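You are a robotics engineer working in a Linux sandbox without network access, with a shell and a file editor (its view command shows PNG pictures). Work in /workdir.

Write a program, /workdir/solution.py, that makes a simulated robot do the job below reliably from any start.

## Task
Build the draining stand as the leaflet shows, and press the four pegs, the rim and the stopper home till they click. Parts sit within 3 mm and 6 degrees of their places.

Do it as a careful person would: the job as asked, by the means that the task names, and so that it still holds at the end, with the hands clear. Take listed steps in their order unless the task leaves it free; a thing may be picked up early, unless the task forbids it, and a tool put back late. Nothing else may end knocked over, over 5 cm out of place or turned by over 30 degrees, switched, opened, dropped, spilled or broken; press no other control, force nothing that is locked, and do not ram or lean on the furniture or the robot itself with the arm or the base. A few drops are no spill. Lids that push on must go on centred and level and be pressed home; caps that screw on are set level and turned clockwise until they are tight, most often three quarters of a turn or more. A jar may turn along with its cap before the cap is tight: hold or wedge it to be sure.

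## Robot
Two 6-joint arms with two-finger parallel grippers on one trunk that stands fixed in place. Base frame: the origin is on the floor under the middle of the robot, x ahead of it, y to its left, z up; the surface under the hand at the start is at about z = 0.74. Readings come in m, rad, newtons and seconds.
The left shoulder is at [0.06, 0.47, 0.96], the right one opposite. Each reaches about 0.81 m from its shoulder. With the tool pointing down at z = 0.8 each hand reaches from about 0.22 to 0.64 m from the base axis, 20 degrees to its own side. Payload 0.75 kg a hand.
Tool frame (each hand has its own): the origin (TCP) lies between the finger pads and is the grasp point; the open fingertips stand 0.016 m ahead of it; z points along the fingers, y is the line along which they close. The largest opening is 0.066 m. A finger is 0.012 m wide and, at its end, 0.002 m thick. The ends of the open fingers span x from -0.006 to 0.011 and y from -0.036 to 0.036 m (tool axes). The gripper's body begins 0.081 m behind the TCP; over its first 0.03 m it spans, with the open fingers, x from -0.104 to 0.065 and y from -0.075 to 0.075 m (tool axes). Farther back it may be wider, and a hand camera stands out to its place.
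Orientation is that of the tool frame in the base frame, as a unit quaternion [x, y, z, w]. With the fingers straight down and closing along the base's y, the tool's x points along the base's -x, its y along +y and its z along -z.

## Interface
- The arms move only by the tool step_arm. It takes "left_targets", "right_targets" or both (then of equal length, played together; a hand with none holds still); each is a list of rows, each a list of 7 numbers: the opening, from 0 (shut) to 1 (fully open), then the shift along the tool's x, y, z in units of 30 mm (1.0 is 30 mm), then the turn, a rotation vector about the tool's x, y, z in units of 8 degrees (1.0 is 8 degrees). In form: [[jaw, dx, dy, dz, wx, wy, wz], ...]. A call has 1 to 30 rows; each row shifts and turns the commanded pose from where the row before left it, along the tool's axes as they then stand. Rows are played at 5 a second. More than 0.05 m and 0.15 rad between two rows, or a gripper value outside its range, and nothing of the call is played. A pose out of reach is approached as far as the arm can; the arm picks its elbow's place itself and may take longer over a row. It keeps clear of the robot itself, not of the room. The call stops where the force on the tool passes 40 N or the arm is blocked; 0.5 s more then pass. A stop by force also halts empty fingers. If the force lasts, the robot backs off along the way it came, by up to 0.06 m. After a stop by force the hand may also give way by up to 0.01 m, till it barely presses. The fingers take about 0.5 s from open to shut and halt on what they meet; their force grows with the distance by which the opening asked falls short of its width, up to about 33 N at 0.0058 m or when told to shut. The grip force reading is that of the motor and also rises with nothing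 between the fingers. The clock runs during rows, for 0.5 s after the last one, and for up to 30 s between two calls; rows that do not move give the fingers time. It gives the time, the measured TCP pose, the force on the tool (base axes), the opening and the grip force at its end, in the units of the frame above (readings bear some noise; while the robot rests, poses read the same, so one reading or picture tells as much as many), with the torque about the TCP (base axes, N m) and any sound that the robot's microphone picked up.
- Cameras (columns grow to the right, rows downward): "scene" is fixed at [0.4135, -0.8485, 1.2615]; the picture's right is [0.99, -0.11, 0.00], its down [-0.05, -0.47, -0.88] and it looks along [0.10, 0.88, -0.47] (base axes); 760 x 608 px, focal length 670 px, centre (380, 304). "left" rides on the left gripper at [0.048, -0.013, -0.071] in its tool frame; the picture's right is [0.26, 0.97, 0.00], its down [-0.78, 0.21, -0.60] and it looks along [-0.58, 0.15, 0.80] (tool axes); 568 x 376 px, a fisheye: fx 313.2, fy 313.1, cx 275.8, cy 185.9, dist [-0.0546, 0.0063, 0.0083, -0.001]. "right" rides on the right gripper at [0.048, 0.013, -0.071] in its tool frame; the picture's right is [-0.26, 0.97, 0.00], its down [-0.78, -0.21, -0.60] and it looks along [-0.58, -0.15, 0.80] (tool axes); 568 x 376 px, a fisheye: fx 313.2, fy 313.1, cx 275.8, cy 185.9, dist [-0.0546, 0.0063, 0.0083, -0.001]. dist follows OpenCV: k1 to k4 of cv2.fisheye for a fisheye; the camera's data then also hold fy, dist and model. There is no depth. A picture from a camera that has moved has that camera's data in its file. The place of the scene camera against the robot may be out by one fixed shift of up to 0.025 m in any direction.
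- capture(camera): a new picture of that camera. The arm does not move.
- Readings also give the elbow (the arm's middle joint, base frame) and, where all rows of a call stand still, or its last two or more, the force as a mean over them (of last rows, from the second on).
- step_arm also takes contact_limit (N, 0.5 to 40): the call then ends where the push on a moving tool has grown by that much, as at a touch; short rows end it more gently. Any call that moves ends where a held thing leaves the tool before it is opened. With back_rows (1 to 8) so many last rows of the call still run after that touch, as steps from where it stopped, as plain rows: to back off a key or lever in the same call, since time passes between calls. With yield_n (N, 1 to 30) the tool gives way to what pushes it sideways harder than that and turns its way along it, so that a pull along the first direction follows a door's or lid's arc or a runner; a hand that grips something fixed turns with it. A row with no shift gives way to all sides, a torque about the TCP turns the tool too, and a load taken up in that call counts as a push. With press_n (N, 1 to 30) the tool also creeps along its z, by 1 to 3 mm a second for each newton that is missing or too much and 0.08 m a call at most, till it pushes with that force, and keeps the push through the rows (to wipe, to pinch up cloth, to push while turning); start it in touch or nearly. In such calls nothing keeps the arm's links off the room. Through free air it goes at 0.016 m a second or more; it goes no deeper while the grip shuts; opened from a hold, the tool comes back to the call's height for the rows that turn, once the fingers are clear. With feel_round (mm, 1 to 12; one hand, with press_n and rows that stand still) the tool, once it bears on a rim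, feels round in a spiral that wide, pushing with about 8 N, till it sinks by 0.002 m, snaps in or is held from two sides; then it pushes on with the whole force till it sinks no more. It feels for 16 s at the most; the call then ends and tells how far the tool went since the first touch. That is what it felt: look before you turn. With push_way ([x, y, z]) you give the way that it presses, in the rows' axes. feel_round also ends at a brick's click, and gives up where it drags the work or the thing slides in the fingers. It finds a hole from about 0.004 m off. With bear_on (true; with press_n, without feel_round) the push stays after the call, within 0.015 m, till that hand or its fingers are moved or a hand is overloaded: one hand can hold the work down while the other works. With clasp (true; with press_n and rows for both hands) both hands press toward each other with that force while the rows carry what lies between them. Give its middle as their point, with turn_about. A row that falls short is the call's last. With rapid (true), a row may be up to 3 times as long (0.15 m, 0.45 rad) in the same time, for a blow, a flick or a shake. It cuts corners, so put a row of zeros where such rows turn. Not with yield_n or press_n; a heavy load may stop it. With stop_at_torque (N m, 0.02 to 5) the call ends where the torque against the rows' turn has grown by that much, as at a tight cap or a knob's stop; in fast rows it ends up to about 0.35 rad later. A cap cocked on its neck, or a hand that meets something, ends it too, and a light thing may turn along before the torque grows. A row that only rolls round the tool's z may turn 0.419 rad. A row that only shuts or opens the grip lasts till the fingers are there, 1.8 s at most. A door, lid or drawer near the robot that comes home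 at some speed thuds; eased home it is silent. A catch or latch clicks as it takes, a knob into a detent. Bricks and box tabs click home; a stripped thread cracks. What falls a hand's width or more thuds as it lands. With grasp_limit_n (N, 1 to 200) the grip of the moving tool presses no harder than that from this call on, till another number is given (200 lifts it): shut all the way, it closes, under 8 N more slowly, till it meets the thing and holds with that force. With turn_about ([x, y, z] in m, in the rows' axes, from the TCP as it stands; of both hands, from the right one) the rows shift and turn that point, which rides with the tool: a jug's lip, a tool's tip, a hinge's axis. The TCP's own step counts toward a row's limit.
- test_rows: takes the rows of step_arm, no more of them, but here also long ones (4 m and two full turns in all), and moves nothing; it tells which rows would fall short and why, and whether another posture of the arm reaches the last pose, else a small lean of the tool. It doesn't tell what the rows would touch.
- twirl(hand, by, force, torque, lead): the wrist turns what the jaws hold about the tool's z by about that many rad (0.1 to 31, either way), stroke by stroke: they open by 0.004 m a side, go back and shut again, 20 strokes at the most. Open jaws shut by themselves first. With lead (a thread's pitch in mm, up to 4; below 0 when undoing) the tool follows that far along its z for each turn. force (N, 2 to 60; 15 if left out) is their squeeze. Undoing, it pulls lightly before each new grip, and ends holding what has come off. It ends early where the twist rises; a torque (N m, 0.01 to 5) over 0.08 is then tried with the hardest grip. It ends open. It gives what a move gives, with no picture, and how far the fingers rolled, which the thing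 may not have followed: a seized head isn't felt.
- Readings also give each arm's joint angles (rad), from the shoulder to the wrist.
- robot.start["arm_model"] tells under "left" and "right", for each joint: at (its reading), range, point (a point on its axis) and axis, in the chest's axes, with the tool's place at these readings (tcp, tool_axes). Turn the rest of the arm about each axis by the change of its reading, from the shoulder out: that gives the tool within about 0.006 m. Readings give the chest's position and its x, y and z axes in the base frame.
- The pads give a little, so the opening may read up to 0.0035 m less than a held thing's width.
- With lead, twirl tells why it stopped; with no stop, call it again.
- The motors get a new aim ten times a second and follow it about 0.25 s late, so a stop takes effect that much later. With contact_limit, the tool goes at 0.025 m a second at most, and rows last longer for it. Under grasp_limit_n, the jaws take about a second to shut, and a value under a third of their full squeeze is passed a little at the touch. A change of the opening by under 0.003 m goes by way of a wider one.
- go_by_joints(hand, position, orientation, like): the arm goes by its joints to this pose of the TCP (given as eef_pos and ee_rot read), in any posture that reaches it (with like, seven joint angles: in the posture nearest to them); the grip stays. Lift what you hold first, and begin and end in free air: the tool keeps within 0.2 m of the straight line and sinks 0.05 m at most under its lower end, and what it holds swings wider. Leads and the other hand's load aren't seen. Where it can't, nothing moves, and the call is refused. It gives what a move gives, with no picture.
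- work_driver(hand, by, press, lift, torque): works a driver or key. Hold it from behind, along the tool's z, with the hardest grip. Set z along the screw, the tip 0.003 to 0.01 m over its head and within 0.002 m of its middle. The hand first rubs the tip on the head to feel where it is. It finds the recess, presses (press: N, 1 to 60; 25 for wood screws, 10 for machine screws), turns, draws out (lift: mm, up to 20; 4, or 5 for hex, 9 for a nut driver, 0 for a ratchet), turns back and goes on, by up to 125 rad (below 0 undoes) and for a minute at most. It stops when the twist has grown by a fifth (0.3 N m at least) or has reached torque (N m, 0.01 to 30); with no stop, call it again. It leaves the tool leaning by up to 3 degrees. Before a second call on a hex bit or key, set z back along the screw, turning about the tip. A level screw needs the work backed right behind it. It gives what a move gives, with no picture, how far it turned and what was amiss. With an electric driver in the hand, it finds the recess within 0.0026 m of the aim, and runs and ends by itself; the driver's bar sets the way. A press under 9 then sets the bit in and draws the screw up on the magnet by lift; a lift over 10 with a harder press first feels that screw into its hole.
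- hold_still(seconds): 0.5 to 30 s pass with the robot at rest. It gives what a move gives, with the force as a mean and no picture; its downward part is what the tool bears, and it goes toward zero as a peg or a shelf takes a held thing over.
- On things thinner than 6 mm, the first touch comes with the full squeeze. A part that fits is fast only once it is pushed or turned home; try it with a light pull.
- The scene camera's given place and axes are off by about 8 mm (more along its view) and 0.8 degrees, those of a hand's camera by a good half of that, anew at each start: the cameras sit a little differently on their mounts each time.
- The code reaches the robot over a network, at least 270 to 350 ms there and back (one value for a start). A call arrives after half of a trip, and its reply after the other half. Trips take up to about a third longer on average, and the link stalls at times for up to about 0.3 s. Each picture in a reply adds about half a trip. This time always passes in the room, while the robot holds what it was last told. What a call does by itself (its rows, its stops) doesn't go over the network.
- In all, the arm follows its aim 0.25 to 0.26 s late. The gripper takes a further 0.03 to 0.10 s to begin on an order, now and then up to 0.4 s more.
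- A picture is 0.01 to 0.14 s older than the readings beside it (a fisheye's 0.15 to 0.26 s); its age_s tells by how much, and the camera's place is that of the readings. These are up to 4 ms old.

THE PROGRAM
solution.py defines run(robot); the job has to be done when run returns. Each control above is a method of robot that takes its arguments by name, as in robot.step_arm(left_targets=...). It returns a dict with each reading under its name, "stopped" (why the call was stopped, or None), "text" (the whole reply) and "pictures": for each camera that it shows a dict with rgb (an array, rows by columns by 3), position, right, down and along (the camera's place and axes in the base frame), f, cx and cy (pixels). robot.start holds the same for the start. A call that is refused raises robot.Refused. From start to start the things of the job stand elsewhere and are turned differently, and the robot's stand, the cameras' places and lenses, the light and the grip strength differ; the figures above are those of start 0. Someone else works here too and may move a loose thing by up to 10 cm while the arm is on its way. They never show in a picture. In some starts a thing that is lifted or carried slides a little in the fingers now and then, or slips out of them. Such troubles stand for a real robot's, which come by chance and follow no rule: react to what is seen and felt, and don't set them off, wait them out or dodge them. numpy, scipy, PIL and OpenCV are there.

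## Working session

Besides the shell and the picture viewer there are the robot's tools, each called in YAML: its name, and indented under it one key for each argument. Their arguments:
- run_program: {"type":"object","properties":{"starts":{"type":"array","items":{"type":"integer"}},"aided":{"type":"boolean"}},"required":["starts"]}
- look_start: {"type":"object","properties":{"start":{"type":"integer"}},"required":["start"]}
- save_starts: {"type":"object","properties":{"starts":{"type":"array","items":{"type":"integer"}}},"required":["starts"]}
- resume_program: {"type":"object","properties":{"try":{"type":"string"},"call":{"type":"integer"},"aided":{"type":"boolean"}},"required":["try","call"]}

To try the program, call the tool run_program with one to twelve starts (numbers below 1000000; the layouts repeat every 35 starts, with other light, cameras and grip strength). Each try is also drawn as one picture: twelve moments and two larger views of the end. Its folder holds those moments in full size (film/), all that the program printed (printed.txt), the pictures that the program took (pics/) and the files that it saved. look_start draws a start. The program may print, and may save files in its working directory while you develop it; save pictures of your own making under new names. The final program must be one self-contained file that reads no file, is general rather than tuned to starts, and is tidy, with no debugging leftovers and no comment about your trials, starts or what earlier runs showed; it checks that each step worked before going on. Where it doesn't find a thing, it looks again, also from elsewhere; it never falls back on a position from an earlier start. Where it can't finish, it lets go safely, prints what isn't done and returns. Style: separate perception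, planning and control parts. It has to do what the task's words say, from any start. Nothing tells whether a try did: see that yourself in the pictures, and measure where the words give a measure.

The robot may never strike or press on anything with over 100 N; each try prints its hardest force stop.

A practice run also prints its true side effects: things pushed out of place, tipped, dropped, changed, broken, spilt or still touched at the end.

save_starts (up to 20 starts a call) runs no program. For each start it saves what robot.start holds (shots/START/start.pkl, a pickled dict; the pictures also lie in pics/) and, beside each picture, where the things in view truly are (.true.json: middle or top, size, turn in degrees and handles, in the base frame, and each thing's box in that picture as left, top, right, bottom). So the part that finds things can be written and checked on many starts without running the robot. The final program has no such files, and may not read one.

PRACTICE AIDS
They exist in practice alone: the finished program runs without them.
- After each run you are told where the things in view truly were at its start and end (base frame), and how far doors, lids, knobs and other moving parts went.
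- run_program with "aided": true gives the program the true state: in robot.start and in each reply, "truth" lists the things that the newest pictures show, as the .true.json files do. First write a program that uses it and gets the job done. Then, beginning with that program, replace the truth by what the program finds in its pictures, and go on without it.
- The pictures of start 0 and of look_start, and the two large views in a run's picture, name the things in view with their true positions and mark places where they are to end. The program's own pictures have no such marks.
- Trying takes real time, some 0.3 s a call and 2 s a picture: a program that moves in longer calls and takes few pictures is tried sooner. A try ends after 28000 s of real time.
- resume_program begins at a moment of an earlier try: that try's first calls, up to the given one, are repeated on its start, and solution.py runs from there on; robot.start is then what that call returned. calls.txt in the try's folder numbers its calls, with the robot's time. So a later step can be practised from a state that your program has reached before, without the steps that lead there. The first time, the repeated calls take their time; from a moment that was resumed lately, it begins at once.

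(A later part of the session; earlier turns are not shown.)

```bash
cd /workdir; cat src/a_geometry.py src/b_shapes.py src/c_parts.py
```

```text
import itertools
from contextlib import contextmanager
from dataclasses import dataclass, replace
from functools import cached_property, lru_cache

import cv2
import numpy as np
from scipy.spatial import ConvexHull
from scipy.spatial.transform import Rotation

# ======================================================================================
# Geometry. Poses are 4 x 4 matrices in the base frame; lengths are in m, angles in rad.
# ======================================================================================

MM = 0.001
DEG = np.pi / 180
EX, EY, EZ = np.eye(3)


def unit(v):
    v = np.asarray(v, float)
    return v / np.maximum(np.linalg.norm(v, axis=-1, keepdims=True), 1e-12)


def norm(v):
    return float(np.linalg.norm(v))


def skew(v):
    return np.array([[0, -v[2], v[1]], [v[2], 0, -v[0]], [-v[1], v[0], 0]])


def turn(vector):
    """The rotation matrix of a rotation vector."""
    return cv2.Rodrigues(np.asarray(vector, float))[0]


def turn_of(rotation):
    """The rotation vector of a rotation matrix."""
    return Rotation.from_matrix(rotation).as_rotvec()


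def turn_between(a, b):
    """The smallest rotation that takes direction a to direction b."""
    a, b = unit(a), unit(b)
    axis = np.cross(a, b)
    if norm(axis) < 1e-9:
        axis = np.cross(a, EX if abs(a[0]) < 0.9 else EY)
    return turn(unit(axis) * np.arctan2(norm(np.cross(a, b)), a @ b))


def pose(position=(0, 0, 0), rotation=np.eye(3)):
    """One pose or, from many positions or rotations, many."""
    matrix = np.zeros(np.broadcast_shapes(np.shape(position)[:-1], np.shape(rotation)[:-2]) + (4, 4))
    matrix[..., :3, :3], matrix[..., :3, 3], matrix[..., 3, 3] = rotation, position, 1
    return matrix


def flat_pose(x, y, z, yaw=0.0):
    return pose((x, y, z), turn(EZ * yaw))


def inverse(matrix):
    return pose(-matrix[:3, :3].T @ matrix[:3, 3], matrix[:3, :3].T)


def carry(matrix, points):
    return np.asarray(points) @ matrix[:3, :3].T + matrix[:3, 3]


def shifted(matrix, shift):
    return pose(matrix[..., :3, 3] + shift, matrix[..., :3, :3])


def nudged(matrix, step):
    """A pose shifted by step[:3] and turned about its own origin by step[3:] (outer axes)."""
    return pose(matrix[:3, 3] + step[:3], turn(step[3:]) @ matrix[:3, :3])


def difference(a, b):
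    """The step that nudges pose b onto pose a."""
    return np.r_[a[:3, 3] - b[:3, 3], turn_of(a[:3, :3] @ b[:3, :3].T)]


def lever(origin, point):
    """Turns a step taken about one origin into the same motion taken about another point."""
    matrix = np.eye(6)
    matrix[:3, 3:] = -skew(point - origin)
    return matrix


def in_axes(rotation):
    """Turns a step given in some axes into the outer axes."""
    return np.kron(np.eye(2), rotation)


def scatter(shift, angle):
    """The covariance of a step from its standard deviations along and about the axes."""
    return np.diag(np.r_[np.broadcast_to(shift, 3), np.broadcast_to(angle, 3)] ** 2)


def ramp(value, low, high):
    return np.clip((value - low) / (high - low), 0, 1)


def yaw_of(matrix):
    return float(np.arctan2(matrix[1, 0], matrix[0, 0]))


def angle_between(a, b):
    return float(np.arccos(np.clip(unit(a) @ unit(b), -1, 1)))


def wrap(angle, period=2 * np.pi):
    return (angle + period / 2) % period - period / 2
from a_geometry import *  # DEV
# ======================================================================================
# Shapes: the edges that a thing shows to a camera, and the room that it takes up.
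# Their constructors take millimetres.
# ======================================================================================

GREEN, WOOD, BROWN, WHITE, BLACK, BLUE, STEEL = range(7)

# An outline parts a colour from any other, a crease a bright face from a darker one,
# a spot is the crease round one of the sleeve's perforations, and a seam is any change of shade.
OUTLINE, CREASE, SPOT, SEAM = range(4)


@dataclass
class Edges:
    """Samples of edges: place, tangent and the way to the side that has the colour (or is brighter)."""
    point: np.ndarray
    tangent: np.ndarray
    inward: np.ndarray
    colour: np.ndarray
    kind: np.ndarray
    weight: np.ndarray

    @staticmethod
    def of(point, tangent, inward, colour, kind, weight=1.0):
        n = len(point)
        return Edges(point, np.broadcast_to(tangent, (n, 3)), np.broadcast_to(inward, (n, 3)),
                     np.full(n, colour), np.full(n, kind), np.full(n, weight))

    @staticmethod
    def join(pieces):
        return Edges(*(np.concatenate(column) for column in zip(*(vars(p).values() for p in pieces))))

    def __getitem__(self, chosen):
        return Edges(*(column[chosen] for column in vars(self).values()))

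    def __len__(self):
        return len(self.point)


def circle(count, x=0, y=0):
    """A round plan for a sweep: points and their outward normals."""
    angle = (np.arange(count) + 0.5) * 2 * np.pi / count
    return np.tile([x * MM, y * MM, 0.0], (count, 1)), np.c_[np.cos(angle), np.sin(angle), np.zeros(count)]


def rectangle(half_x, half_y, spacing, radius=0.0, x=0, y=0):
    """A plan for a sweep: points round a rectangle with rounded corners and their outward normals."""
    points, normals = [], []
    for quarter in range(4):
        spin = turn(EZ * quarter * np.pi / 2)
        a, b = (half_x, half_y) if quarter % 2 == 0 else (half_y, half_x)
        count = max(5, int(2 * (b - radius) / spacing))
        side = [(a, t, 0) for t in ((np.arange(count) + 0.5) / count * 2 - 1) * (b - radius)]
        out = [EX] * count
        steps = int(np.ceil(2 * radius / spacing))
        for angle in (np.arange(steps) + 0.5) / max(steps, 1) * np.pi / 2:
            out.append((np.cos(angle), np.sin(angle), 0))
            side.append((a - radius + radius * out[-1][0], b - radius + radius * out[-1][1], 0))
        points.append(np.array(side) @ spin.T)
        normals.append(np.array(out) @ spin.T)
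    return (np.vstack(points) + (x, y, 0)) * MM, np.vstack(normals)


class Sweep:
    """A profile of (outward offset, height) corners, counter-clockwise, swept round a plan.

    Corners named in creases show even between two faces, the flatter one being the brighter.
    The outline is of the given kind and weight.
    """

    def __init__(self, plan, profile, colour, creases=None, outline=(OUTLINE, 1.0)):
        self.centre, self.outward = plan
        self.profile = np.array(profile, float) * MM
        self.colour, self.creases, self.outline = colour, creases or {}, outline
        self.tangent = np.cross(EZ, self.outward)
        self.rings = self.centre + self.profile[:, 0, None, None] * self.outward + self.profile[:, 1, None, None] * EZ
        step = unit(np.diff(self.profile, axis=0))
        self.along = step[:, 0, None, None] * self.outward + step[:, 1, None, None] * EZ
        self.normals = step[:, 1, None, None] * self.outward - step[:, 0, None, None] * EZ
        self.convex = step[:-1, 0] * step[1:, 1] - step[:-1, 1] * step[1:, 0] > 0
        self.brighter_after = np.abs(step[1:, 0]) > np.abs(step[:-1, 0])
        self.round = bool(np.ptp(self.centre, axis=0).max() < 1e-9)

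    def edges(self, eye):
        facing = np.sum(unit(eye - self.rings[:-1]) * self.normals, axis=2)
        pieces = []
        for k in np.flatnonzero(self.convex) + 1:
            ring, before, after = self.rings[k], facing[k - 1], facing[k]
            border = (before > 0) != (after > 0)
            if k in self.creases:
                shown = (before > 0.12) & (after > 0.12)
                if not self.outline or self.outline[0] == SEAM:
                    shown = (after if self.brighter_after[k - 1] else before) > 0.12
                    border &= ~shown
                bright = self.along[k] if self.brighter_after[k - 1] else -self.along[k - 1]
                pieces.append(Edges.of(ring[shown], self.tangent[shown], bright[shown], self.colour, CREASE, self.creases[k]))
            if self.outline:
                inward = -(self.normals[k - 1] + self.normals[k])
                pieces.append(Edges.of(ring[border], self.tangent[border], inward[border], self.colour, *self.outline))
        return pieces + (self.flanks(eye) if self.round and self.outline else [])

    def flanks(self, eye):
        """The straight outlines of the outer walls of a round thing."""
        offset = eye - self.centre[0]
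        bearing, distance = np.arctan2(offset[1], offset[0]), max(norm(offset[:2]), 1e-9)
        pieces = []
        for (r0, z0), (r1, z1) in zip(self.profile[:-1], self.profile[1:]):
            if z1 - z0 < 2.5 * MM:
                continue
            cosine = (r0 + (r1 - r0) * (offset[2] - z0) / (z1 - z0)) / distance
            if abs(cosine) > 0.98:
                continue
            count = max(2, int((z1 - z0) / (2 * MM)))
            t = ((np.arange(count) + 0.5) / count)[:, None]
            for side in (1, -1):
                out = turn(EZ * (bearing + side * np.arccos(cosine)))[:, 0]
                low, high = self.centre[0] + r0 * out + z0 * EZ, self.centre[0] + r1 * out + z1 * EZ
                pieces.append(Edges.of(low + t * (high - low), unit(high - low), -out, self.colour, *self.outline))
        return pieces


class Holes:
    """The mouths of dark holes, given by their middles, their axes and their radii."""

    def __init__(self, centres, axes, radii, colour, kind=CREASE, weight=1.0, count=14):
        centres = np.array(centres, float)
        axes, radii = np.broadcast_to(axes, centres.shape), np.broadcast_to(radii, len(centres))
        outward = np.array([circle(count)[1] @ turn_between(EZ, axis).T for axis in axes])
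        self.axis = np.repeat(axes, count, axis=0)
        ring = (centres[:, None] + radii[:, None, None] * outward).reshape(-1, 3) * MM
        outward = outward.reshape(-1, 3)
        self.all = Edges.of(ring, np.cross(self.axis, outward), outward, colour, kind, weight)

    def edges(self, eye):
        return [self.all[np.sum(unit(eye - self.all.point) * self.axis, axis=1) > 0.35]]


class Wire:
    """A round wire along a line of points."""

    def __init__(self, line, radius, colour):
        self.line, self.radius, self.colour = line * MM, radius * MM, colour
        self.tangent = unit(np.gradient(line, axis=0))

    def edges(self, eye):
        across = np.cross(self.tangent, unit(eye - self.line))
        clear = np.linalg.norm(across, axis=1) > 0.2
        across = unit(across[clear])
        return [Edges.of(self.line[clear] + side * self.radius * across, self.tangent[clear], -side * across,
                         self.colour, OUTLINE) for side in (1, -1)]


class Block:
    """A solid box with its faces along the axes."""

    def __init__(self, half_x, half_y, low, high, x=0, y=0):
        self.low, self.high = np.array([x - half_x, y - half_y, low]) * MM, np.array([x + half_x, y + half_y, high]) * MM

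    def cuts(self, eye, points, grown):
        """Which of the lines from the eye to the points pass through the solid."""
        way = points - eye
        way = np.where(np.abs(way) < 1e-9, 1e-9, way)
        a, b = (self.low - grown - eye) / way, (self.high + grown - eye) / way
        return np.maximum(np.minimum(a, b).max(axis=1), 0) < np.minimum(np.maximum(a, b).min(axis=1), 1)

    def distance(self, points):
        beyond = np.maximum(self.low - points, points - self.high)
        return np.linalg.norm(np.maximum(beyond, 0), axis=-1) + np.minimum(beyond.max(axis=-1), 0)


class Tube:
    """A solid tube, or with no bore a rod, along z."""

    def __init__(self, bore, radius, low, high, x=0, y=0):
        self.centre, self.bore, self.radius = np.array([x, y]) * MM, bore * MM, radius * MM
        self.low, self.high = np.array([x - radius, y - radius, low]) * MM, np.array([x + radius, y + radius, high]) * MM

    def cuts(self, eye, points, grown):
        way = points - eye
        rise = np.where(np.abs(way[:, 2]) < 1e-9, 1e-9, way[:, 2])
        a, b = (self.low[2] - grown - eye[2]) / rise, (self.high[2] + grown - eye[2]) / rise
        first, last = np.maximum(np.minimum(a, b), 0), np.minimum(np.maximum(a, b), 1)
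        start, flat = eye[:2] - self.centre, way[:, :2]
        nearest = np.clip(-(flat @ start) / np.maximum(np.sum(flat ** 2, axis=1), 1e-12), first, last)
        off = [np.linalg.norm(start + t[:, None] * flat, axis=1) for t in (nearest, first, last)]
        return (first < last) & (off[0] < self.radius + grown) & (np.maximum(off[1], off[2]) > self.bore - grown)

    def distance(self, points):
        off = np.linalg.norm(points[..., :2] - self.centre, axis=-1)
        across = np.maximum(off - self.radius, self.bore - off) if self.bore else off - self.radius
        along = np.maximum(self.low[2] - points[..., 2], points[..., 2] - self.high[2])
        return np.hypot(np.maximum(across, 0), np.maximum(along, 0)) + np.minimum(np.maximum(across, along), 0)


class Beads:
    """A row of solid balls."""

    def __init__(self, centres, radius):
        self.centres, self.radius = centres * MM, radius * MM
        self.low, self.high = self.centres.min(axis=0) - self.radius, self.centres.max(axis=0) + self.radius

    def cuts(self, eye, points, grown):
        way, to_balls = points - eye, self.centres - eye
        length2 = np.sum(way ** 2, axis=1)[:, None]
        dots = way @ to_balls.T
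        t = np.clip(dots / length2, 0, 1)
        gap2 = np.sum(to_balls ** 2, axis=1) - 2 * t * dots + t * t * length2
        return gap2.min(axis=1) < (self.radius + grown) ** 2

    def distance(self, points):
        gap2 = np.sum(points ** 2, axis=-1)[..., None] - 2 * points @ self.centres.T + np.sum(self.centres ** 2, axis=1)
        return np.sqrt(np.maximum(gap2.min(axis=-1), 0)) - self.radius


class Hull:
    """A convex solid, given by its corners in metres."""

    def __init__(self, corners):
        self.corners, self.low, self.high = corners, corners.min(axis=0), corners.max(axis=0)
        hull = ConvexHull(corners)
        self.triangles, self.planes = corners[hull.simplices], np.unique(hull.equations.round(6), axis=0)

    def cuts(self, eye, points, grown):
        normals = self.planes[:, :3]
        outside, rate = normals @ eye + self.planes[:, 3] - grown, (points - eye) @ normals.T
        t = -outside / np.where(np.abs(rate) < 1e-9, 1e-9, rate)
        return np.where(rate <= -1e-9, t, 0).max(axis=1).clip(0) < np.where(rate > -1e-9, t, 1).min(axis=1).clip(max=1)

    def distance(self, points):
        beyond = np.linalg.norm(np.maximum(np.maximum(self.low - points, points - self.high), 0), axis=-1)
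        faces = (points @ self.planes[:, :3].T + self.planes[:, 3]).max(axis=-1)
        return np.where(faces > 0, np.maximum(faces, beyond), faces)

    def surface(self, spacing):
        """The corners, and further points spread over the faces."""
        shares = np.array([(a, b, 24 - a - b) for a in range(25) for b in range(25 - a)]) / 24
        points, chosen = (shares @ self.triangles).reshape(-1, 3), [self.corners[0]]
        points = np.vstack([self.corners, points])
        gaps = np.full(len(points), np.inf)
        while gaps.max() > 0.7 * spacing:
            gaps = np.minimum(gaps, np.linalg.norm(points - chosen[-1], axis=1))
            chosen.append(points[len(chosen) if len(chosen) < len(self.corners) else np.argmax(gaps)])
        return np.array(chosen)


class Shape:
    """A thing in its own frame: the origin is in the middle of its foot, z is up."""

    def __init__(self, drawing, solids):
        self.drawing, self.solids = drawing, solids
        self.low, self.high = np.min([s.low for s in solids], axis=0), np.max([s.high for s in solids], axis=0)
        self.middle, half = (self.low + self.high) / 2, (self.high - self.low) / 2
        self.size = norm(half)
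        self.bounds = Block(*half[:2] / MM, self.low[2] / MM, self.high[2] / MM, *self.middle[:2] / MM)

    def edges(self, eye):
        """The edges that show from a point in the thing's frame."""
        found = Edges.join([piece for element in self.drawing for piece in element.edges(eye)])
        return found[~self.hides(eye, found.point + 1.5 * MM * unit(eye - found.point), -0.7 * MM)]

    def hides(self, eye, points, grown):
        hidden = np.zeros(len(points), bool)
        near = np.flatnonzero(self.bounds.cuts(eye, points, grown))
        if len(near):
            for solid in self.solids:
                hidden[near] |= solid.cuts(eye, points[near], grown)
        return hidden

    def distance(self, points):
        return np.min([solid.distance(points) for solid in self.solids], axis=0)

    @cached_property
    def skin(self):
        """Points spread over the thing's surface."""
        axes = [np.linspace(a, b, int((b - a) / (7 * MM)) + 2) for a, b in zip(self.low, self.high)]
        points = np.array(list(itertools.product(*axes)))
        points = points[np.abs(self.distance(points)) < 4 * MM]
        for _ in range(2):
            slope = np.stack([self.distance(points + 1e-4 * e) - self.distance(points - 1e-4 * e) for e in np.eye(3)], axis=1)
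            points = points - unit(slope) * self.distance(points)[:, None]
        return points
from b_shapes import *  # DEV
# ======================================================================================
# The kit and the gripper, in millimetres.
# ======================================================================================


def slab(half_x, half_y, low, high, colour, spacing=3.1, x=0, y=0, outline=(OUTLINE, 1.0), crease=0.6):
    profile = [(-3, low), (0, low), (0, high), (-3, high)]
    return Sweep(rectangle(half_x, half_y, spacing, 0, x, y), profile, colour, {2: crease} if crease else None, outline)


def mat_shape(half_x=158.8, half_y=398.0, thickness=12.0):
    return Shape([slab(half_x, half_y, -thickness, 0, BLUE, 6.3, crease=0)], [Block(half_x, half_y, -thickness, 0)])


def hoop_holder_shape(half_x=50.0, half_y=105.0, wall=30.0, height=22.0):
    middles = (wall / 2 - half_x, half_x - wall / 2)
    return Shape([slab(wall / 2, half_y, 0, height, WOOD, 3.3, x) for x in middles],
                 [Block(wall / 2, half_y, 0, height, x) for x in middles] + [Block(half_x, half_y, 0, 4)])


def peg_holder_shape(half_x=25.0, half_y=95.0, height=22.0):
    return Shape([slab(half_x, half_y, 0, height, WOOD, 3.3)], [Block(half_x, half_y, 0, height)])


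def base_shape(half_x=145.0, half_y=100.0, corner=13.0, wall=17.0, undercut=3.1, floor=6.5,
               row_x=-33.9, rail_y=36.7, bar_y=-62.0, stud=3.7, stud_top=19.6,
               cup_x=103.9, cup_y=44.8, cup=32.6, cup_bore=28.6, cup_top=19.4,
               spout_x=103.8, spout_y=-54.7, spout_bore=4.0, spout_top=19.3):
    studs = [(row_x + end, y) for end in (-92, 92) for y in (rail_y - 35, rail_y + 35, bar_y)] + [(cup_x, cup_y)]
    side = [(-5, 0), (-undercut, 0), (0, wall - 2), (-1, wall), (-4, wall)]
    drawing = [Sweep(rectangle(half_x, half_y, 3.1, corner), side, WHITE),
               Sweep(circle(60, cup_x, cup_y), [(cup, floor), (cup, cup_top), (cup_bore, cup_top), (cup_bore, floor)],
                     WHITE, {1: 0.4, 2: 0.4}, None),
               Holes([(spout_x, spout_y, spout_top)], EZ, spout_bore, WHITE, count=24)]
    drawing += [Sweep(circle(10, x, y), [(stud, floor), (stud, stud_top), (0, stud_top)], WHITE, {1: 0.3}, None) for x, y in studs]
    solids = [Block(half_x - 4, half_y - 4, 0, floor), Tube(cup_bore, cup, 0, cup_top, cup_x, cup_y),
              Tube(0, 7, 0, spout_top - 1, spout_x, spout_y)]
    solids += [Block(2, half_y - 5, 3, wall - 0.5, side * (half_x - 2.5)) for side in (1, -1)]
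    solids += [Block(half_x - 5, 2, 3, wall - 0.5, 0, side * (half_y - 2.5)) for side in (1, -1)]
    return Shape(drawing, solids + [Tube(0, 4, 0, stud_top, x, y) for x, y in studs])


def drilled_shape(half_y, height, holes, hole, end_hole, sunk, colour):
    mouths = Holes([(x, 0, height - sunk) for x in (*holes, -92, 92)], EZ, [hole] * len(holes) + [end_hole] * 2, colour)
    return Shape([slab(102, half_y, 0, height, colour, 2.6), mouths], [Block(102, half_y, 0, height)])


RAIL_HOLES = (-70, -42, -14, 14, 42, 70)
BAR_HOLES = (-66, -22, 22, 66)


def rail_shape(half_y=11.0, height=18.0, hole=4.36, end_hole=4.33, sunk=1.0):
    return drilled_shape(half_y, height, RAIL_HOLES, hole, end_hole, sunk, WOOD)


def bar_shape(half_y=14.0, height=20.0, hole=6.32, end_hole=4.35, sunk=0.7):
    return drilled_shape(half_y, height, BAR_HOLES, hole, end_hole, sunk, BROWN)


def hoop_shape(half=35.0, wire=4.0, top=90.0):
    spring = top - wire - half
    leg, angle = np.linspace(3, spring, 20), np.linspace(0, np.pi, 42)[1:-1]
    line = np.vstack([np.c_[0 * leg - half, 0 * leg, leg], np.c_[-half * np.cos(angle), 0 * angle, spring + half * np.sin(angle)],
                      np.c_[0 * leg + half, 0 * leg, leg[::-1]]])
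    feet = [Sweep(circle(10, x), [(0, 0), (wire - 1, 0), (wire, 1)], GREEN) for x in (-half, half)]
    return Shape([Wire(line, wire, GREEN)] + feet, [Beads(line, wire)])


def peg_shape(shaft=6.0, cap=6.9, cap_low=85.0, cap_high=96.5, tip=3.9, length=100.0, point=4.5):
    return Shape([Sweep(circle(16), [(0, 0), (point, 0), (shaft, 2), (shaft, cap_low)], WOOD),
                  Sweep(circle(20), [(shaft, cap_low), (cap, cap_low), (cap, cap_high), (tip, length), (0, length)], GREEN)],
                 [Tube(0, shaft, 0, length - 2), Tube(0, cap, cap_low, cap_high), Tube(0, tip, 0, length)])


def grid_shape(radius=24.5, ring=20.0, hub=8.8, bore=4.5, height=7.8):
    return Shape([Sweep(circle(56), [(ring, 0), (radius, 0), (radius, height), (ring, height)], GREEN, {2: 0.5}),
                  Sweep(circle(40), [(radius, height), (ring, height), (ring, 0)], GREEN, {1: 0.6}, None),
                  Sweep(circle(20), [(hub, 0), (hub, height), (bore, height), (bore, 0)], GREEN, {1: 0.5, 2: 1.0}, None)],
                 [Tube(0, radius, 0, height - 0.5)])


def sleeve_shape(radius=28.5, bore=25.5, height=85.0, first_row=20.5, row_pitch=11.0, spot=2.0):
    bearings = [(k + row / 2) * 2 * np.pi / 18 for row in range(5) for k in range(18)]
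    axes = np.c_[np.cos(bearings), np.sin(bearings), np.zeros(90)]
    centres = radius * axes + np.outer(np.repeat(first_row + row_pitch * np.arange(5), 18), EZ)
    wall = [(bore, 1), (bore, 0), (radius, 0), (radius, height), (bore, height), (bore, height - 1)]
    return Shape([Sweep(circle(64), wall, STEEL, {1: 0.5, 2: 0.5, 3: 1.0, 4: 1.0}, (SEAM, 0.25)),
                  Holes(centres, axes, spot, STEEL, SPOT, 0.7, 4)], [Tube(bore, radius, 0, height)])


def rim_shape(flange=28.8, spigot=25.0, bore=22.0, shoulder=7.3, height=15.4):
    profile = [(bore, 1), (bore, 0), (spigot, 0), (spigot, shoulder), (flange, shoulder), (flange, height), (bore, height), (bore, 1)]
    return Shape([Sweep(circle(56), profile, GREEN, {5: 0.6}, (OUTLINE, 1.0)),
                  Sweep(circle(48), [(flange, height), (bore, height), (bore, 0)], GREEN, {1: 0.7}, None)],
                 [Tube(bore, spigot, 0, height), Tube(bore, flange, shoulder, height)])


def stopper_shape(radius=12.0, top=9.6, height=20.0, shoulder=17.6, bore=7.3):
    return Shape([Sweep(circle(36), [(bore, 0), (radius, 0), (radius, shoulder), (top, height), (0, height)], BLACK),
                  Holes([(0, 0, 0)], -EZ, bore, BLACK, weight=0.7)], [Tube(0, radius, 0, shoulder), Tube(0, top, 0, height)])


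UPRIGHT, ON_SIDE, UPTURNED = np.eye(3), turn(EX * np.pi / 2), turn(EX * np.pi)


@dataclass
class Hold:
    """A place to grip a thing: a point on it, the width there along its y, and how far past it the fingertips go."""
    point: tuple
    width: float
    depth: float
    cost: float = 0.0
    facing: float = 0.0                 # turns that y about the thing's z


@dataclass(eq=False)
class Kind:
    """A kind of thing. folds: how often it looks the same in a turn about z (0: round)."""
    name: str
    shape: Shape
    colour: int
    folds: int
    rests: tuple = (UPRIGHT,)           # how it may lie on a level surface
    holds: tuple = ()
    entry: float = 0.0                  # mm from where it first meets its seat to where it is home
    clicks: bool = False
    feet: tuple = ((0, 0, 0),)          # the points that have to meet the seat
    drop: float = 0.0                   # mm above its seat at which the fingers have no more room and let go

    @property
    def round(self):
        return self.folds in (0, 18)


def holds_along(width, height):
    """Across a bar, best in its middle; by its top alone where it lies close to the mat's edge."""
    return (*(Hold((x, 0, height / 2 + 1), width, 5, abs(x) / 25) for x in (0, -14, 14, -28, 28, -42, 42)),
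            *(Hold((x, 0, height - 1.5), width, 2.5, 1.2 + abs(x) / 20) for x in (0, -14, 14)))


HOOP_HOLDS = (Hold((0, 0, 86), 8, 7), *(Hold((x, 0, 50), 8, depth, 1.0, np.pi / 2) for x in (-35, 35) for depth in (2.5, -0.5)))

MAT = Kind("mat", mat_shape(), BLUE, 2)
HOOP_HOLDER = Kind("hoop holder", hoop_holder_shape(), WOOD, 2)
PEG_HOLDER = Kind("peg holder", peg_holder_shape(), WOOD, 2)
BASE = Kind("base", base_shape(), WHITE, 1)
RAIL = Kind("rail", rail_shape(), WOOD, 2, holds=holds_along(22, 18), entry=14, feet=((-92, 0, 0), (92, 0, 0)))
BAR = Kind("peg bar", bar_shape(), BROWN, 2, holds=holds_along(28, 20), entry=14, feet=RAIL.feet)
HOOP = Kind("hoop", hoop_shape(), GREEN, 2, (ON_SIDE,), HOOP_HOLDS, 17.5, feet=((-35, 0, 0), (35, 0, 0)))
PEG = Kind("peg", peg_shape(), WOOD, 0, (ON_SIDE,), (Hold((0, 0, 91), 13.8, 4), Hold((0, 0, 74), 12, 4, 0.2), Hold((0, 0, 74), 12, 0.5, 0.6)), 16, True)
GRID = Kind("grid", grid_shape(), GREEN, 0, holds=(Hold((0, 0, 4.8), 49, 2.5), Hold((0, 0, 7.3), 49, 2.5, 0.3)), entry=14, drop=11.5)
SLEEVE = Kind("sleeve", sleeve_shape(), STEEL, 18, (UPRIGHT, ON_SIDE), (Hold((0, 0, 72), 57, 6), Hold((0, 0, 52), 57, 6, 0.3)), 14)
RIM = Kind("rim", rim_shape(), GREEN, 0, (UPRIGHT, UPTURNED), (Hold((0, 0, 12), 57.6, 3),), 7.5, True)
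STOPPER = Kind("stopper", stopper_shape(), BLACK, 0, (UPRIGHT, ON_SIDE, UPTURNED), (Hold((0, 0, 12), 24, 4),), 14, True)

CARRIERS = (BASE, HOOP_HOLDER, PEG_HOLDER)

WALL_HOLDS = [Hold((x, y, 12.5), 4, 3.5, facing=facing) for x, y, facing in
              ((0, -97.5, 0), (0, 97.5, 0), (-143, 0, np.pi / 2), (143, 0, np.pi / 2))]

# The room that the leaflet on its easel may take up, in the mat's frame.
EASEL = Shape([], [Block(150, 215, -12, 70, 365), Block(130, 215, -12, 290, 385)])

# How the kit is laid out: roughly where the mat lies, the base and the holders on the mat, the hoops and pegs in their holders.
MAT_PLACE = pose((0.48, 0.05, 0.752))
BASE_PLACE = flat_pose(0.0457, 0, 0, -np.pi / 2)
HOOP_HOLDER_PLACE, PEG_HOLDER_PLACE = pose((0.0707, 0.2798, 0)), pose((0.1057, -0.2797, 0))
HOOP_SLOTS = [pose((0, (36 * k - 90) * MM, 4 * MM)) for k in range(6)]
PEG_SLOTS = [pose((0, (67.5 - 45 * k) * MM, 4 * MM)) for k in range(4)]

# Where the parts belong, in the frame of the base.
FLOOR, ROW_X, RAIL_Y, BAR_Y, CUP, SPOUT = 6.8, -34.1, 36.8, -61.8, (103.9, 44.8), (103.8, -54.7)


def seat(x, y, z, yaw=0.0):
    return flat_pose(x * MM, y * MM, z * MM, yaw)


RAIL_SEATS = [seat(ROW_X, RAIL_Y + side, FLOOR) for side in (35, -35)]
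HOOP_SEATS = [seat(ROW_X + x, RAIL_Y, FLOOR + 0.7, np.pi / 2) for x in RAIL_HOLES[::-1]]
GRID_SEAT = SLEEVE_SEAT = seat(*CUP, FLOOR)
RIM_SEAT = seat(*CUP, FLOOR + 77.5)
STOPPER_SEAT = seat(*SPOUT, FLOOR)
BAR_SEAT = seat(ROW_X, BAR_Y, FLOOR)
PEG_SEATS = [seat(ROW_X + x, BAR_Y, FLOOR + 3.9) for x in BAR_HOLES]

TABLE_TOP = 0.74
MAT_TOP = TABLE_TOP + 0.012

OPENING = 0.066
FINGER_END = 15.6 * MM
PINCH = np.array([4, 0, 11]) * MM       # the middle of the fingertips' pads in the tool's frame


def corners(half_x, half_y, low, high, x=0, y=0):
    return np.array(list(itertools.product((x - half_x, x + half_x), (y - half_y, y + half_y), (low, high))), float)


def finger_hulls(gap):
    """Both fingers as the corners of convex pieces, in the tool's frame."""
    middle = [(x, y, -35) for x in (-19.2, 19.1) for y in (5, 24)]
    wedge = [(x, y, 15.6) for x in (-1, 8.9) for y in (0, 2)] + middle
    angle = np.arange(12) * np.pi / 6
    bulge = [(x, y, z) for x, z in (*zip(15 + 13.5 * np.cos(angle), -51.5 + 13.5 * np.sin(angle)), (23.1, -44)) for y in (7, 26.2)]
    root = middle + [(x, y, -85) for x in (-30, 20) for y in (7, 26.2)]
    return [(np.array(piece) * MM + (0, gap / 2, 0)) * (1, side, 1) for piece in (wedge, bulge, root) for side in (1, -1)]


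def body_hulls(side):
    """The slide, the housing, the motor and the hand's camera; side is 1 for the left hand."""
    camera = [(x, (y - 14) * side, z) for x, z in ((65, -80), (52, -69), (54, -93), (24, -84), (24, -90)) for y in (-10, 10)]
    return [corners(*box) * MM for box in ((24, 72, -111, -81), (29, 24, -140, -83, -75), (32, 32, -200, -111))] + [np.array(camera) * MM]


class FingerEdges:
    """The outlines of the open fingers as their own camera sees them."""

    def edges(self, eye):
        lines = (((8.87, 2.1, 15.6), (19.1, 24, -35), 14, (0, 1, 1)), ((8.87, 0.07, 15.6), (-1, 0.07, 15.6), 5, (0, -1, 1)),
                 ((-1, 0.07, 15.6), (-19, 5, -35), 14, (0, -1, 0)))
        pieces = []
        for (a, b, count, outward), side in itertools.product(lines, (1, -1)):
            mirror, way = np.array([1, side, 1]), np.subtract(b, a)
            points = (a + np.linspace(0.1, 0.85, count)[:, None] * way) * MM + (0, OPENING / 2, 0)
            pieces.append(Edges.of(points * mirror, unit(way) * mirror, -unit(outward) * mirror, BLACK, OUTLINE))
        return pieces


FINGERS = Shape([FingerEdges()], [Block(1, 1, -200, -199)])
```

```bash
cd /workdir; cat src/d_camera.py src/e_fitting.py src/f_kinematics.py
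```

```text
from c_parts import *  # DEV
# ======================================================================================
# Perception, part 1: pictures, colours and edges.
# ======================================================================================


class Picture:
    """One picture of a hand's fisheye camera, with its colour maps and the place of the camera."""

    def __init__(self, data, cast=(0, 0)):
        self.data = data
        self.rgb = np.asarray(data["rgb"])
        self.focal = np.array([data["f"], data.get("fy", data["f"])])
        self.centre = np.array([data["cx"], data["cy"]]) - 0.5
        self.dist = np.array(data["dist"])
        axes = np.array([data["right"], data["down"], data["along"]]).T
        self.told = pose(data["position"], Rotation.from_matrix(axes).as_matrix())
        self.pose = self.told
        self.height, self.width = self.rgb.shape[:2]
        self.smooth = cv2.GaussianBlur(self.rgb.astype(np.float32), (0, 0), 0.7)
        self.blocked = np.zeros((self.height, self.width), np.uint8)
        self.colours = self.classify(cast)

    def tints(self):
        """By how much each pixel is more red and more blue than it is green."""
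        logs = np.log(cv2.GaussianBlur(self.smooth, (0, 0), 0.8) + 6)
        return logs[..., ::2] - logs[..., 1:2]

    def classify(self, cast):
        """How well each pixel fits each colour, from 0 to 1, given the camera's colour cast."""
        red, blue = np.moveaxis(self.tints() - np.float32(cast), -1, 0)
        warm = red - blue
        bright = np.maximum(np.maximum(self.smooth[..., 0], self.smooth[..., 1]), self.smooth[..., 2])
        return {
            GREEN: ramp(-np.maximum(red, blue), 0.14, 0.32),
            WOOD: ramp(warm, 0.13, 0.29) * ramp(red, -0.10, 0.0) * ramp(red, 0.40, 0.26),
            BROWN: ramp(red, 0.17, 0.28) * ramp(red, 0.7, 0.55),
            WHITE: ramp(np.abs(warm), 0.38, 0.24) * ramp(np.abs(red + blue), 0.45, 0.3) * ramp(bright, 70, 120),
            BLACK: ramp(bright, 72, 44) * ramp(np.abs(warm), 0.42, 0.24) * ramp(red + blue, -0.5, -0.3),
            BLUE: ramp(-warm, 0.16, 0.30) * ramp(-warm, 0.78, 0.64),
            STEEL: ramp(warm, 0.42, 0.28) * ramp(red + blue, -0.45, -0.3),
        }

    @cached_property
    def spots(self):
        """The middles of small dark spots that lie in groups on a grey or bluish ground."""
        shade = np.log(self.smooth[..., 2] + 12)
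        lines = (np.ones((1, 11)), np.ones((11, 1)), np.eye(9), np.eye(9)[::-1])
        dips = [cv2.morphologyEx(shade, cv2.MORPH_CLOSE, line.astype(np.uint8)) - shade for line in lines]
        least, most = (cv2.GaussianBlur(pick(dips, axis=0), (0, 0), 0.8) for pick in (np.min, np.max))
        ground = cv2.blur(self.colours[STEEL], (11, 11))
        peaks = (least > 0.06) & (least > 0.35 * most) & (least >= cv2.dilate(least, np.ones((5, 5))))
        rows, columns = np.nonzero(peaks & (ground > 0.9) & (self.blocked == 0))
        spots = np.c_[columns, rows].astype(float)
        if len(spots) < 6:
            return spots[:0]
        groups = spots[np.argsort(np.linalg.norm(spots[:, None] - spots, axis=2), axis=1)[:, :6]]
        long, wide = np.linalg.svd(groups - groups.mean(axis=1, keepdims=True), compute_uv=False).T
        return spots[(wide > 0.3 * long) & (long < 70)]

    def pixels(self, points):
        """Where points, given in the camera's frame, show."""
        off = np.maximum(np.hypot(points[:, 0], points[:, 1]), 1e-12)
        angle = np.arctan2(off, points[:, 2])
        return points[:, :2] * (self.bend(angle) / off)[:, None] * self.focal + self.centre

    def bend(self, angle):
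        square = np.minimum(angle, 1.4) ** 2
        k = self.dist
        return angle * (1 + square * (k[0] + square * (k[1] + square * (k[2] + square * k[3]))))

    def project(self, points):
        return self.pixels(carry(inverse(self.pose), np.atleast_2d(points)))

    def sights(self, pixels):
        """The lines of sight of pixels, in the base frame."""
        flat = (np.atleast_2d(pixels) - self.centre) / self.focal
        off = np.maximum(np.linalg.norm(flat, axis=1), 1e-9)
        table = np.linspace(0, 1.4, 400)
        angle = np.interp(off, self.bend(table), table)
        return np.c_[flat * (np.sin(angle) / off)[:, None], np.cos(angle)] @ self.pose[:3, :3].T

    def on_level(self, pixels, z):
        """Where the lines of sight of pixels meet the level plane at height z."""
        ways = self.sights(pixels)
        return self.pose[:3, 3] + ways * ((z - self.pose[2, 3]) / np.minimum(ways[:, 2], -1e-3))[:, None]

    def block_out(self, hulls):
        """Marks the pixels behind convex pieces, given by their corners, and those outside the lens's circle."""
        mask = np.zeros_like(self.blocked)
        between = np.linspace(0, 1, 8, endpoint=False)[None, :, None]
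        for hull in hulls:
            points = carry(inverse(self.pose), hull)
            if points[:, 2].max() > 0.005:
                points[:, 2] = np.maximum(points[:, 2], 0.002)
                order = cv2.convexHull((points[:, :2] / points[:, 2:]).astype(np.float32), returnPoints=False)[:, 0]
                ways = unit(points[order])
                line = (ways[:, None] * (1 - between) + np.roll(ways, -1, axis=0)[:, None] * between).reshape(-1, 3)
                cv2.fillPoly(mask, [np.rint(self.pixels(line)).astype(np.int32)], 1)
        rows, columns = np.ogrid[:self.height, :self.width]
        mask[np.hypot(columns - self.centre[0], rows - self.centre[1]) > 1.0 * self.focal[0]] = 1
        self.blocked = cv2.dilate(mask, cv2.getStructuringElement(cv2.MORPH_ELLIPSE, (11, 11)))

    def open_at(self, pixels, border=4):
        """Which pixels lie in the picture and not behind the robot."""
        column, row = np.rint(np.clip(pixels, -1, 1e4)).astype(int).T
        inside = (column >= border) & (column < self.width - border) & (row >= border) & (row < self.height - border)
        inside[inside] = self.blocked[row[inside], column[inside]] == 0
        return inside

    def find_edges(self, pixels, normals, edges, reach):
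        """Along each normal, the offset (px) of the best edge of the right kind, and its strength."""
        stride = 0.5 if reach <= 6 else 1.0
        side, half = int(2.5 / stride), int(1 / stride)
        offsets = np.arange(-int(reach / stride) - side - 1, int(reach / stride) + side + 2) * stride
        places = pixels[:, None] + offsets[None, :, None] * normals[:, None]
        along = normals[:, None, ::-1] * (1, -1) * np.where(edges.kind == SPOT, 0.3, 1.0)[:, None, None]
        rgb = sum(sample(self.smooth, places + k * along) for k in (-1, 0, 1)) / 3
        own = np.zeros(places.shape[:2], np.float32)
        for colour in np.unique(edges.colour):
            own[edges.colour == colour] = sample(self.colours[colour], places[edges.colour == colour])

        def at(values, shift):
            return values[:, side + shift:len(offsets) - side + shift]

        fall = at(rgb, -half) - at(rgb, half)
        level = 25 + 0.5 * (at(rgb, -half) + at(rgb, half)).max(axis=2)
        by_colour = ((edges.kind == OUTLINE) & (edges.colour != WHITE) & (edges.colour != BLACK))[:, None]
        dark = ((edges.kind == OUTLINE) & (edges.colour == BLACK))[:, None]
        steep = np.where(by_colour | (edges.kind == SEAM)[:, None], np.linalg.norm(fall, axis=2),
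                         np.maximum(fall.mean(axis=2) * np.where(dark, -1.7, 1.7), 0))
        parting = np.maximum(ramp(at(own, -side) - at(own, side), 0.1, 0.6), 0.4 * ramp(steep / level, 0.2, 0.4))
        gate = at(own, -side) * np.where(by_colour, parting, 1)
        peak = (steep[:, 1:-1] >= steep[:, :-2]) & (steep[:, 1:-1] > steep[:, 2:])
        contrast = (steep / level)[:, 1:-1]
        strength = peak * gate[:, 1:-1] * ramp(contrast, 0.04, 0.18)
        centres = offsets[side + 1:-side - 1]
        best = np.argmax(strength * (0.4 + np.minimum(contrast, 0.8)) / (1 + (centres / reach) ** 2), axis=1)
        rows = np.arange(len(pixels))
        a, b, c = (steep[rows, best + k] for k in range(3))
        found = centres[best] + stride * 0.5 * (a - c) / np.minimum(a - 2 * b + c, -1e-6) * peak[rows, best]
        return found, strength[rows, best] * self.open_at(pixels + found[:, None] * normals, 2)


def sample(image, pixels):
    """The values of an image at a table of pixels."""
    return cv2.remap(image, pixels.astype(np.float32), None, cv2.INTER_LINEAR, borderMode=cv2.BORDER_REPLICATE)
from d_camera import *  # DEV
# ======================================================================================
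# Perception, part 2: laying a shape over a picture until its edges fit.
# ======================================================================================

EDGE_NOISE = 0.7            # px, of one edge sample
OUTLINE_BIAS = 0.25         # px by which blur may swell or shrink a whole outline


def shown_edges(picture, shape, place, others):
    """The edges of a thing that a picture should show, and their share of all that face the camera."""
    eye = picture.pose[:3, 3]
    edges = shape.edges(carry(inverse(place), eye))
    points = carry(place, edges.point)
    keep = picture.open_at(picture.project(points))
    drawn_in = points + 3 * MM * unit(eye - points)
    for other, other_place in others:
        if keep.any():
            back = inverse(other_place)
            margin = -1 * MM if other is MAT.shape else 0.7 * MM
            keep[keep] = ~other.hides(carry(back, eye), carry(back, drawn_in[keep]), margin)
    return edges[keep], edges.weight[keep].sum() / max(edges.weight.sum(), 1e-9)


class Overlay:
    """Edges as they show in a picture, and how they move there with a step of their thing."""

    def __init__(self, picture, edges, place):
        self.edges = edges
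        points = carry(place, edges.point)
        self.pixels = picture.project(points)
        shift = np.stack([(picture.project(points + 1e-5 * axis) - self.pixels) / 1e-5 for axis in np.eye(3)], axis=2)
        self.motion = np.concatenate([shift, np.cross((points - place[:3, 3])[:, None], shift)], axis=2)
        normals = unit(np.einsum("nij,nj->ni", shift, edges.tangent @ place[:3, :3].T))[:, ::-1] * (1, -1)
        inward = np.einsum("nij,nj->ni", shift, edges.inward @ place[:3, :3].T)
        self.normals = np.where((np.sum(normals * inward, axis=1) > 0)[:, None], -normals, normals)
        self.slope = np.einsum("ni,nij->nj", self.normals, self.motion)

    def doubt(self, covariance):
        """By how many pixels the edges may be off."""
        return float(np.sqrt(np.mean(np.sum(self.slope @ covariance * self.slope, axis=1))))


@dataclass
class Fit:
    """Where a thing fits a picture best, what that tells about its pose, and how well it fits."""
    pose: np.ndarray
    information: np.ndarray
    pull: np.ndarray            # the gradient that the edges still have against the prior
    share: float                # the share of the thing's edges that show
    shown: float                # the number of edge samples that show
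    found: float                # the number of those that were found in their places
    surprise: float             # the distance from the prior, in standard deviations
    overlay: Overlay  # DEV
    hits: np.ndarray  # DEV

    @property
    def agreement(self):
        return self.found / self.shown


def merit(fit):
    return fit.found * fit.agreement if fit else 0.0


class Blobs:
    """A picture's colour maps, blurred to several scales, for finding a thing from far off."""

    def __init__(self, picture, maps=None):
        self.picture, self.maps, self.blurred = picture, dict(maps or {}), {}

    def map(self, colour, scale):
        picture = self.picture
        if colour not in self.maps:
            self.maps[colour] = spot_map(picture, picture.spots) if colour == STEEL else picture.colours[colour]
        if (colour, scale) not in self.blurred:
            known = (picture.blocked == 0).astype(np.float32)
            size = (2 * int(scale * 1.2) + 1,) * 2
            total, count = (cv2.blur(cv2.blur(m, size), size) for m in (self.maps[colour] * known, known))
            self.blurred[colour, scale] = total / np.maximum(count, 0.05)
        return self.blurred[colour, scale]

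    def scores(self, overlay, steps, scale):
        """How well the outlines fit the colours after each of many steps."""
        edges = overlay.edges
        pixels = overlay.pixels + (steps @ overlay.motion.reshape(-1, 6).T).reshape(len(steps), -1, 2)
        usable = self.picture.open_at(pixels.reshape(-1, 2)).reshape(pixels.shape[:2])
        response = np.zeros(pixels.shape[:2])
        for colour in np.unique(edges.colour):
            mine = edges.colour == colour
            image, across = self.map(colour, scale), overlay.normals[mine] * (scale + 1.5)
            if colour == STEEL:
                response[:, mine] = sample(image, pixels[:, mine])
            else:
                response[:, mine] = sample(image, pixels[:, mine] - across) - sample(image, pixels[:, mine] + across)
        return np.mean(response * usable, axis=1)


def spot_map(picture, spots):
    image = np.zeros((picture.height, picture.width), np.float32)
    for spot in spots.astype(int):
        cv2.circle(image, tuple(map(int, spot)), 3, 1.0, -1)
    return image


def coarse_overlay(picture, shape, place, others):
    edges, _ = shown_edges(picture, shape, place, others)
    edges = edges[(edges.kind == OUTLINE) | (edges.kind == SPOT)]
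    return Overlay(picture, edges[::len(edges) // 130 + 1], place) if len(edges) >= 8 else None


def search(blobs, shape, place, covariance, others):
    """The pose within the prior at which a thing's outline fits the colours best, by annealed sampling."""
    random = np.random.default_rng(0)
    stiffness, spread, best = np.linalg.inv(covariance), covariance, place
    for _ in range(7):
        overlay = coarse_overlay(blobs.picture, shape, best, others)
        if overlay is None:
            break
        doubt = overlay.doubt(spread)
        scale = 8 if doubt > 14 else 4 if doubt > 6 else 2 if doubt > 2.5 else 1
        steps = random.standard_normal((500, 6)) @ np.linalg.cholesky(spread).T
        steps[0] = 0
        offsets = steps + difference(best, place)
        scores = blobs.scores(overlay, steps, scale)
        scores -= 0.006 * max(scores.max(), 0.05) * np.sum(offsets @ stiffness * offsets, axis=1)
        elite = steps[np.argsort(-scores)[:30]]
        best = nudged(best, elite[:5].mean(axis=0))
        spread = 0.8 * np.cov(elite.T) + 0.1 * spread
        if doubt < 1.5:
            break
    return best


def refine(picture, shape, start, place, covariance, others, reaches):
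    """Pulls a thing from a starting pose onto the nearest edges; place and covariance are its prior."""
    stiffness = np.zeros((7, 7))
    stiffness[:6, :6], stiffness[6, 6] = np.linalg.inv(covariance), OUTLINE_BIAS ** -2
    best = start
    for k, reach in enumerate(reaches):
        if k == 0 or k == len(reaches) - 1 or reaches[k - 1] > 4:
            edges, share = shown_edges(picture, shape, best, others)
            if len(edges) < 8:
                return None
        overlay = Overlay(picture, edges, best)
        offset, strength = picture.find_edges(overlay.pixels, overlay.normals, edges, reach)
        slope = np.c_[overlay.slope, edges.kind == OUTLINE]
        step, prior = np.zeros(7), np.r_[difference(best, place), 0]
        for width in np.maximum(np.array([1, 0.6, 0.4, 0.3]) * reach, 0.9):
            weight = strength * edges.weight / (1 + ((offset - slope @ step) / width) ** 2) ** 2 / max(EDGE_NOISE, reach / 4) ** 2
            information = slope.T @ (slope * weight[:, None])
            step = np.linalg.solve(information + stiffness, slope.T @ (weight * offset) - stiffness @ prior)
        best = nudged(best, step[:6])
    hits = edges.weight * ramp(strength, 0.1, 0.5) * (np.abs(offset - slope @ step) < 1.1)
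    information = information[:6, :6] - np.outer(information[6, :6], information[6, :6]) / (information[6, 6] + stiffness[6, 6])
    moved = difference(best, place)
    pull = stiffness[:6, :6] @ moved
    return Fit(best, information, pull, share, edges.weight.sum(), hits.sum(), float(np.sqrt(moved @ pull)), overlay, hits)  # DEV
    return Fit(best, information, pull, share, edges.weight.sum(), hits.sum(), float(np.sqrt(moved @ pull)))


def align(picture, shape, place, covariance, others=(), blobs=None):
    """The best fit of a thing in a picture, given its prior; None if too little of it shows."""
    edges, _ = shown_edges(picture, shape, place, others)
    if len(edges) < 8:
        return None
    doubt = Overlay(picture, edges, place).doubt(covariance)
    if doubt < 1.0:
        return refine(picture, shape, place, place, covariance, others, (3, 2))
    fits = [refine(picture, shape, place, place, covariance, others, (8, 5, 3, 2) if doubt > 2 else (5, 3, 2))]
    if doubt > 3 and (doubt > 6 or fits[0] is None or fits[0].agreement < 0.7):
        start = search(blobs or Blobs(picture), shape, place, covariance, others)
        fits.append(refine(picture, shape, start, place, covariance, others, (3, 3, 2, 2) if shape is SLEEVE.shape else (7, 4, 3, 2)))
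    return max(fits, key=merit)
from e_fitting import *  # DEV
# ======================================================================================
# The kinematics of an arm.
# ======================================================================================

MOVING_JOINTS = [0, 1, 3, 4, 5, 6]


def about_z(angle):
    c, s, one, zero = np.cos(angle), np.sin(angle), np.ones_like(angle), np.zeros_like(angle)
    return np.stack([c, -s, zero, s, c, zero, zero, zero, one], axis=-1).reshape(np.shape(angle) + (3, 3))


def about_y(angle):
    c, s, one, zero = np.cos(angle), np.sin(angle), np.ones_like(angle), np.zeros_like(angle)
    return np.stack([c, zero, s, zero, one, zero, -s, zero, c], axis=-1).reshape(np.shape(angle) + (3, 3))


class Chain:
    """A waist, a shoulder, an elbow and a spherical wrist, measured from the robot's arm model."""

    def __init__(self, model, chest):
        angles, points, axes = (np.array(model[key], float)[MOVING_JOINTS] for key in ("at", "point", "axis"))
        self.limits = np.array(model["range"], float)[MOVING_JOINTS]
        self.sense = np.sign(axes[0, 2])
        self.shoulder = points[1] + chest
        upper = points[2] - points[1]
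        self.upper, self.fore, self.hand = norm(upper), norm(points[4] - points[2]), norm(model["tcp"] - points[4])
        self.crook = np.arctan2(upper @ about_z(self.sense * angles[0])[:, 0], upper[2]) - angles[1]

    def links(self, joints):
        """The elbow, the wrist and the tool's pose, for one posture or many."""
        joints = np.moveaxis(joints, -1, 0)
        waist = about_z(self.sense * joints[0])
        forearm = waist @ about_y(joints[1] + joints[2])
        elbow = self.shoulder + self.upper * (waist @ about_y(joints[1] + self.crook))[..., 2]
        wrist = elbow + self.fore * forearm[..., 2]
        tool = forearm @ about_z(self.sense * joints[3]) @ about_y(joints[4]) @ about_z(self.sense * joints[5])
        return elbow, wrist, pose(wrist + self.hand * tool[..., 2], tool)

    def forward(self, joints):
        return self.links(joints)[2]

    def backward(self, tools):
        """The joints for one pose or many (elbow up, wrist bent down); NaN where they are out of reach."""
        way = tools[..., :3, 3] - self.hand * tools[..., :3, 2] - self.shoulder
        span = np.linalg.norm(way, axis=-1)
        cosine = (span ** 2 - self.upper ** 2 - self.fore ** 2) / (2 * self.upper * self.fore)
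        bend = np.arccos(np.where(np.abs(cosine) <= 1, cosine, np.nan))
        waist = np.arctan2(way[..., 1], way[..., 0])
        lift = np.arctan2(np.hypot(way[..., 0], way[..., 1]), way[..., 2]) \
            - np.arctan2(self.fore * np.sin(bend), self.upper + self.fore * np.cos(bend))
        rest = np.swapaxes(about_z(waist) @ about_y(lift + bend), -1, -2) @ tools[..., :3, :3]
        roll = np.arctan2(rest[..., 1, 2], rest[..., 0, 2])
        pitch = np.arccos(np.clip(rest[..., 2, 2], -1, 1))
        spin = np.arctan2(rest[..., 2, 1], -rest[..., 2, 0])
        return np.stack([self.sense * waist, lift - self.crook, bend + self.crook,
                         self.sense * roll, pitch, self.sense * spin], axis=-1)

    def jacobian(self, joints):
        """The step of the tool for each joint's turn."""
        elbow, wrist, tool = self.links(joints)
        waist = about_z(self.sense * joints[0])
        forearm = waist @ about_y(joints[1] + joints[2])
        axes = np.array([self.sense * EZ, waist[:, 1], waist[:, 1], self.sense * forearm[:, 2],
                         (forearm @ about_z(self.sense * joints[3]))[:, 1], self.sense * tool[:3, 2]])
        points = np.array([self.shoulder, self.shoulder, elbow, wrist, wrist, wrist])
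        return np.c_[np.cross(axes, tool[:3, 3] - points), axes].T
```

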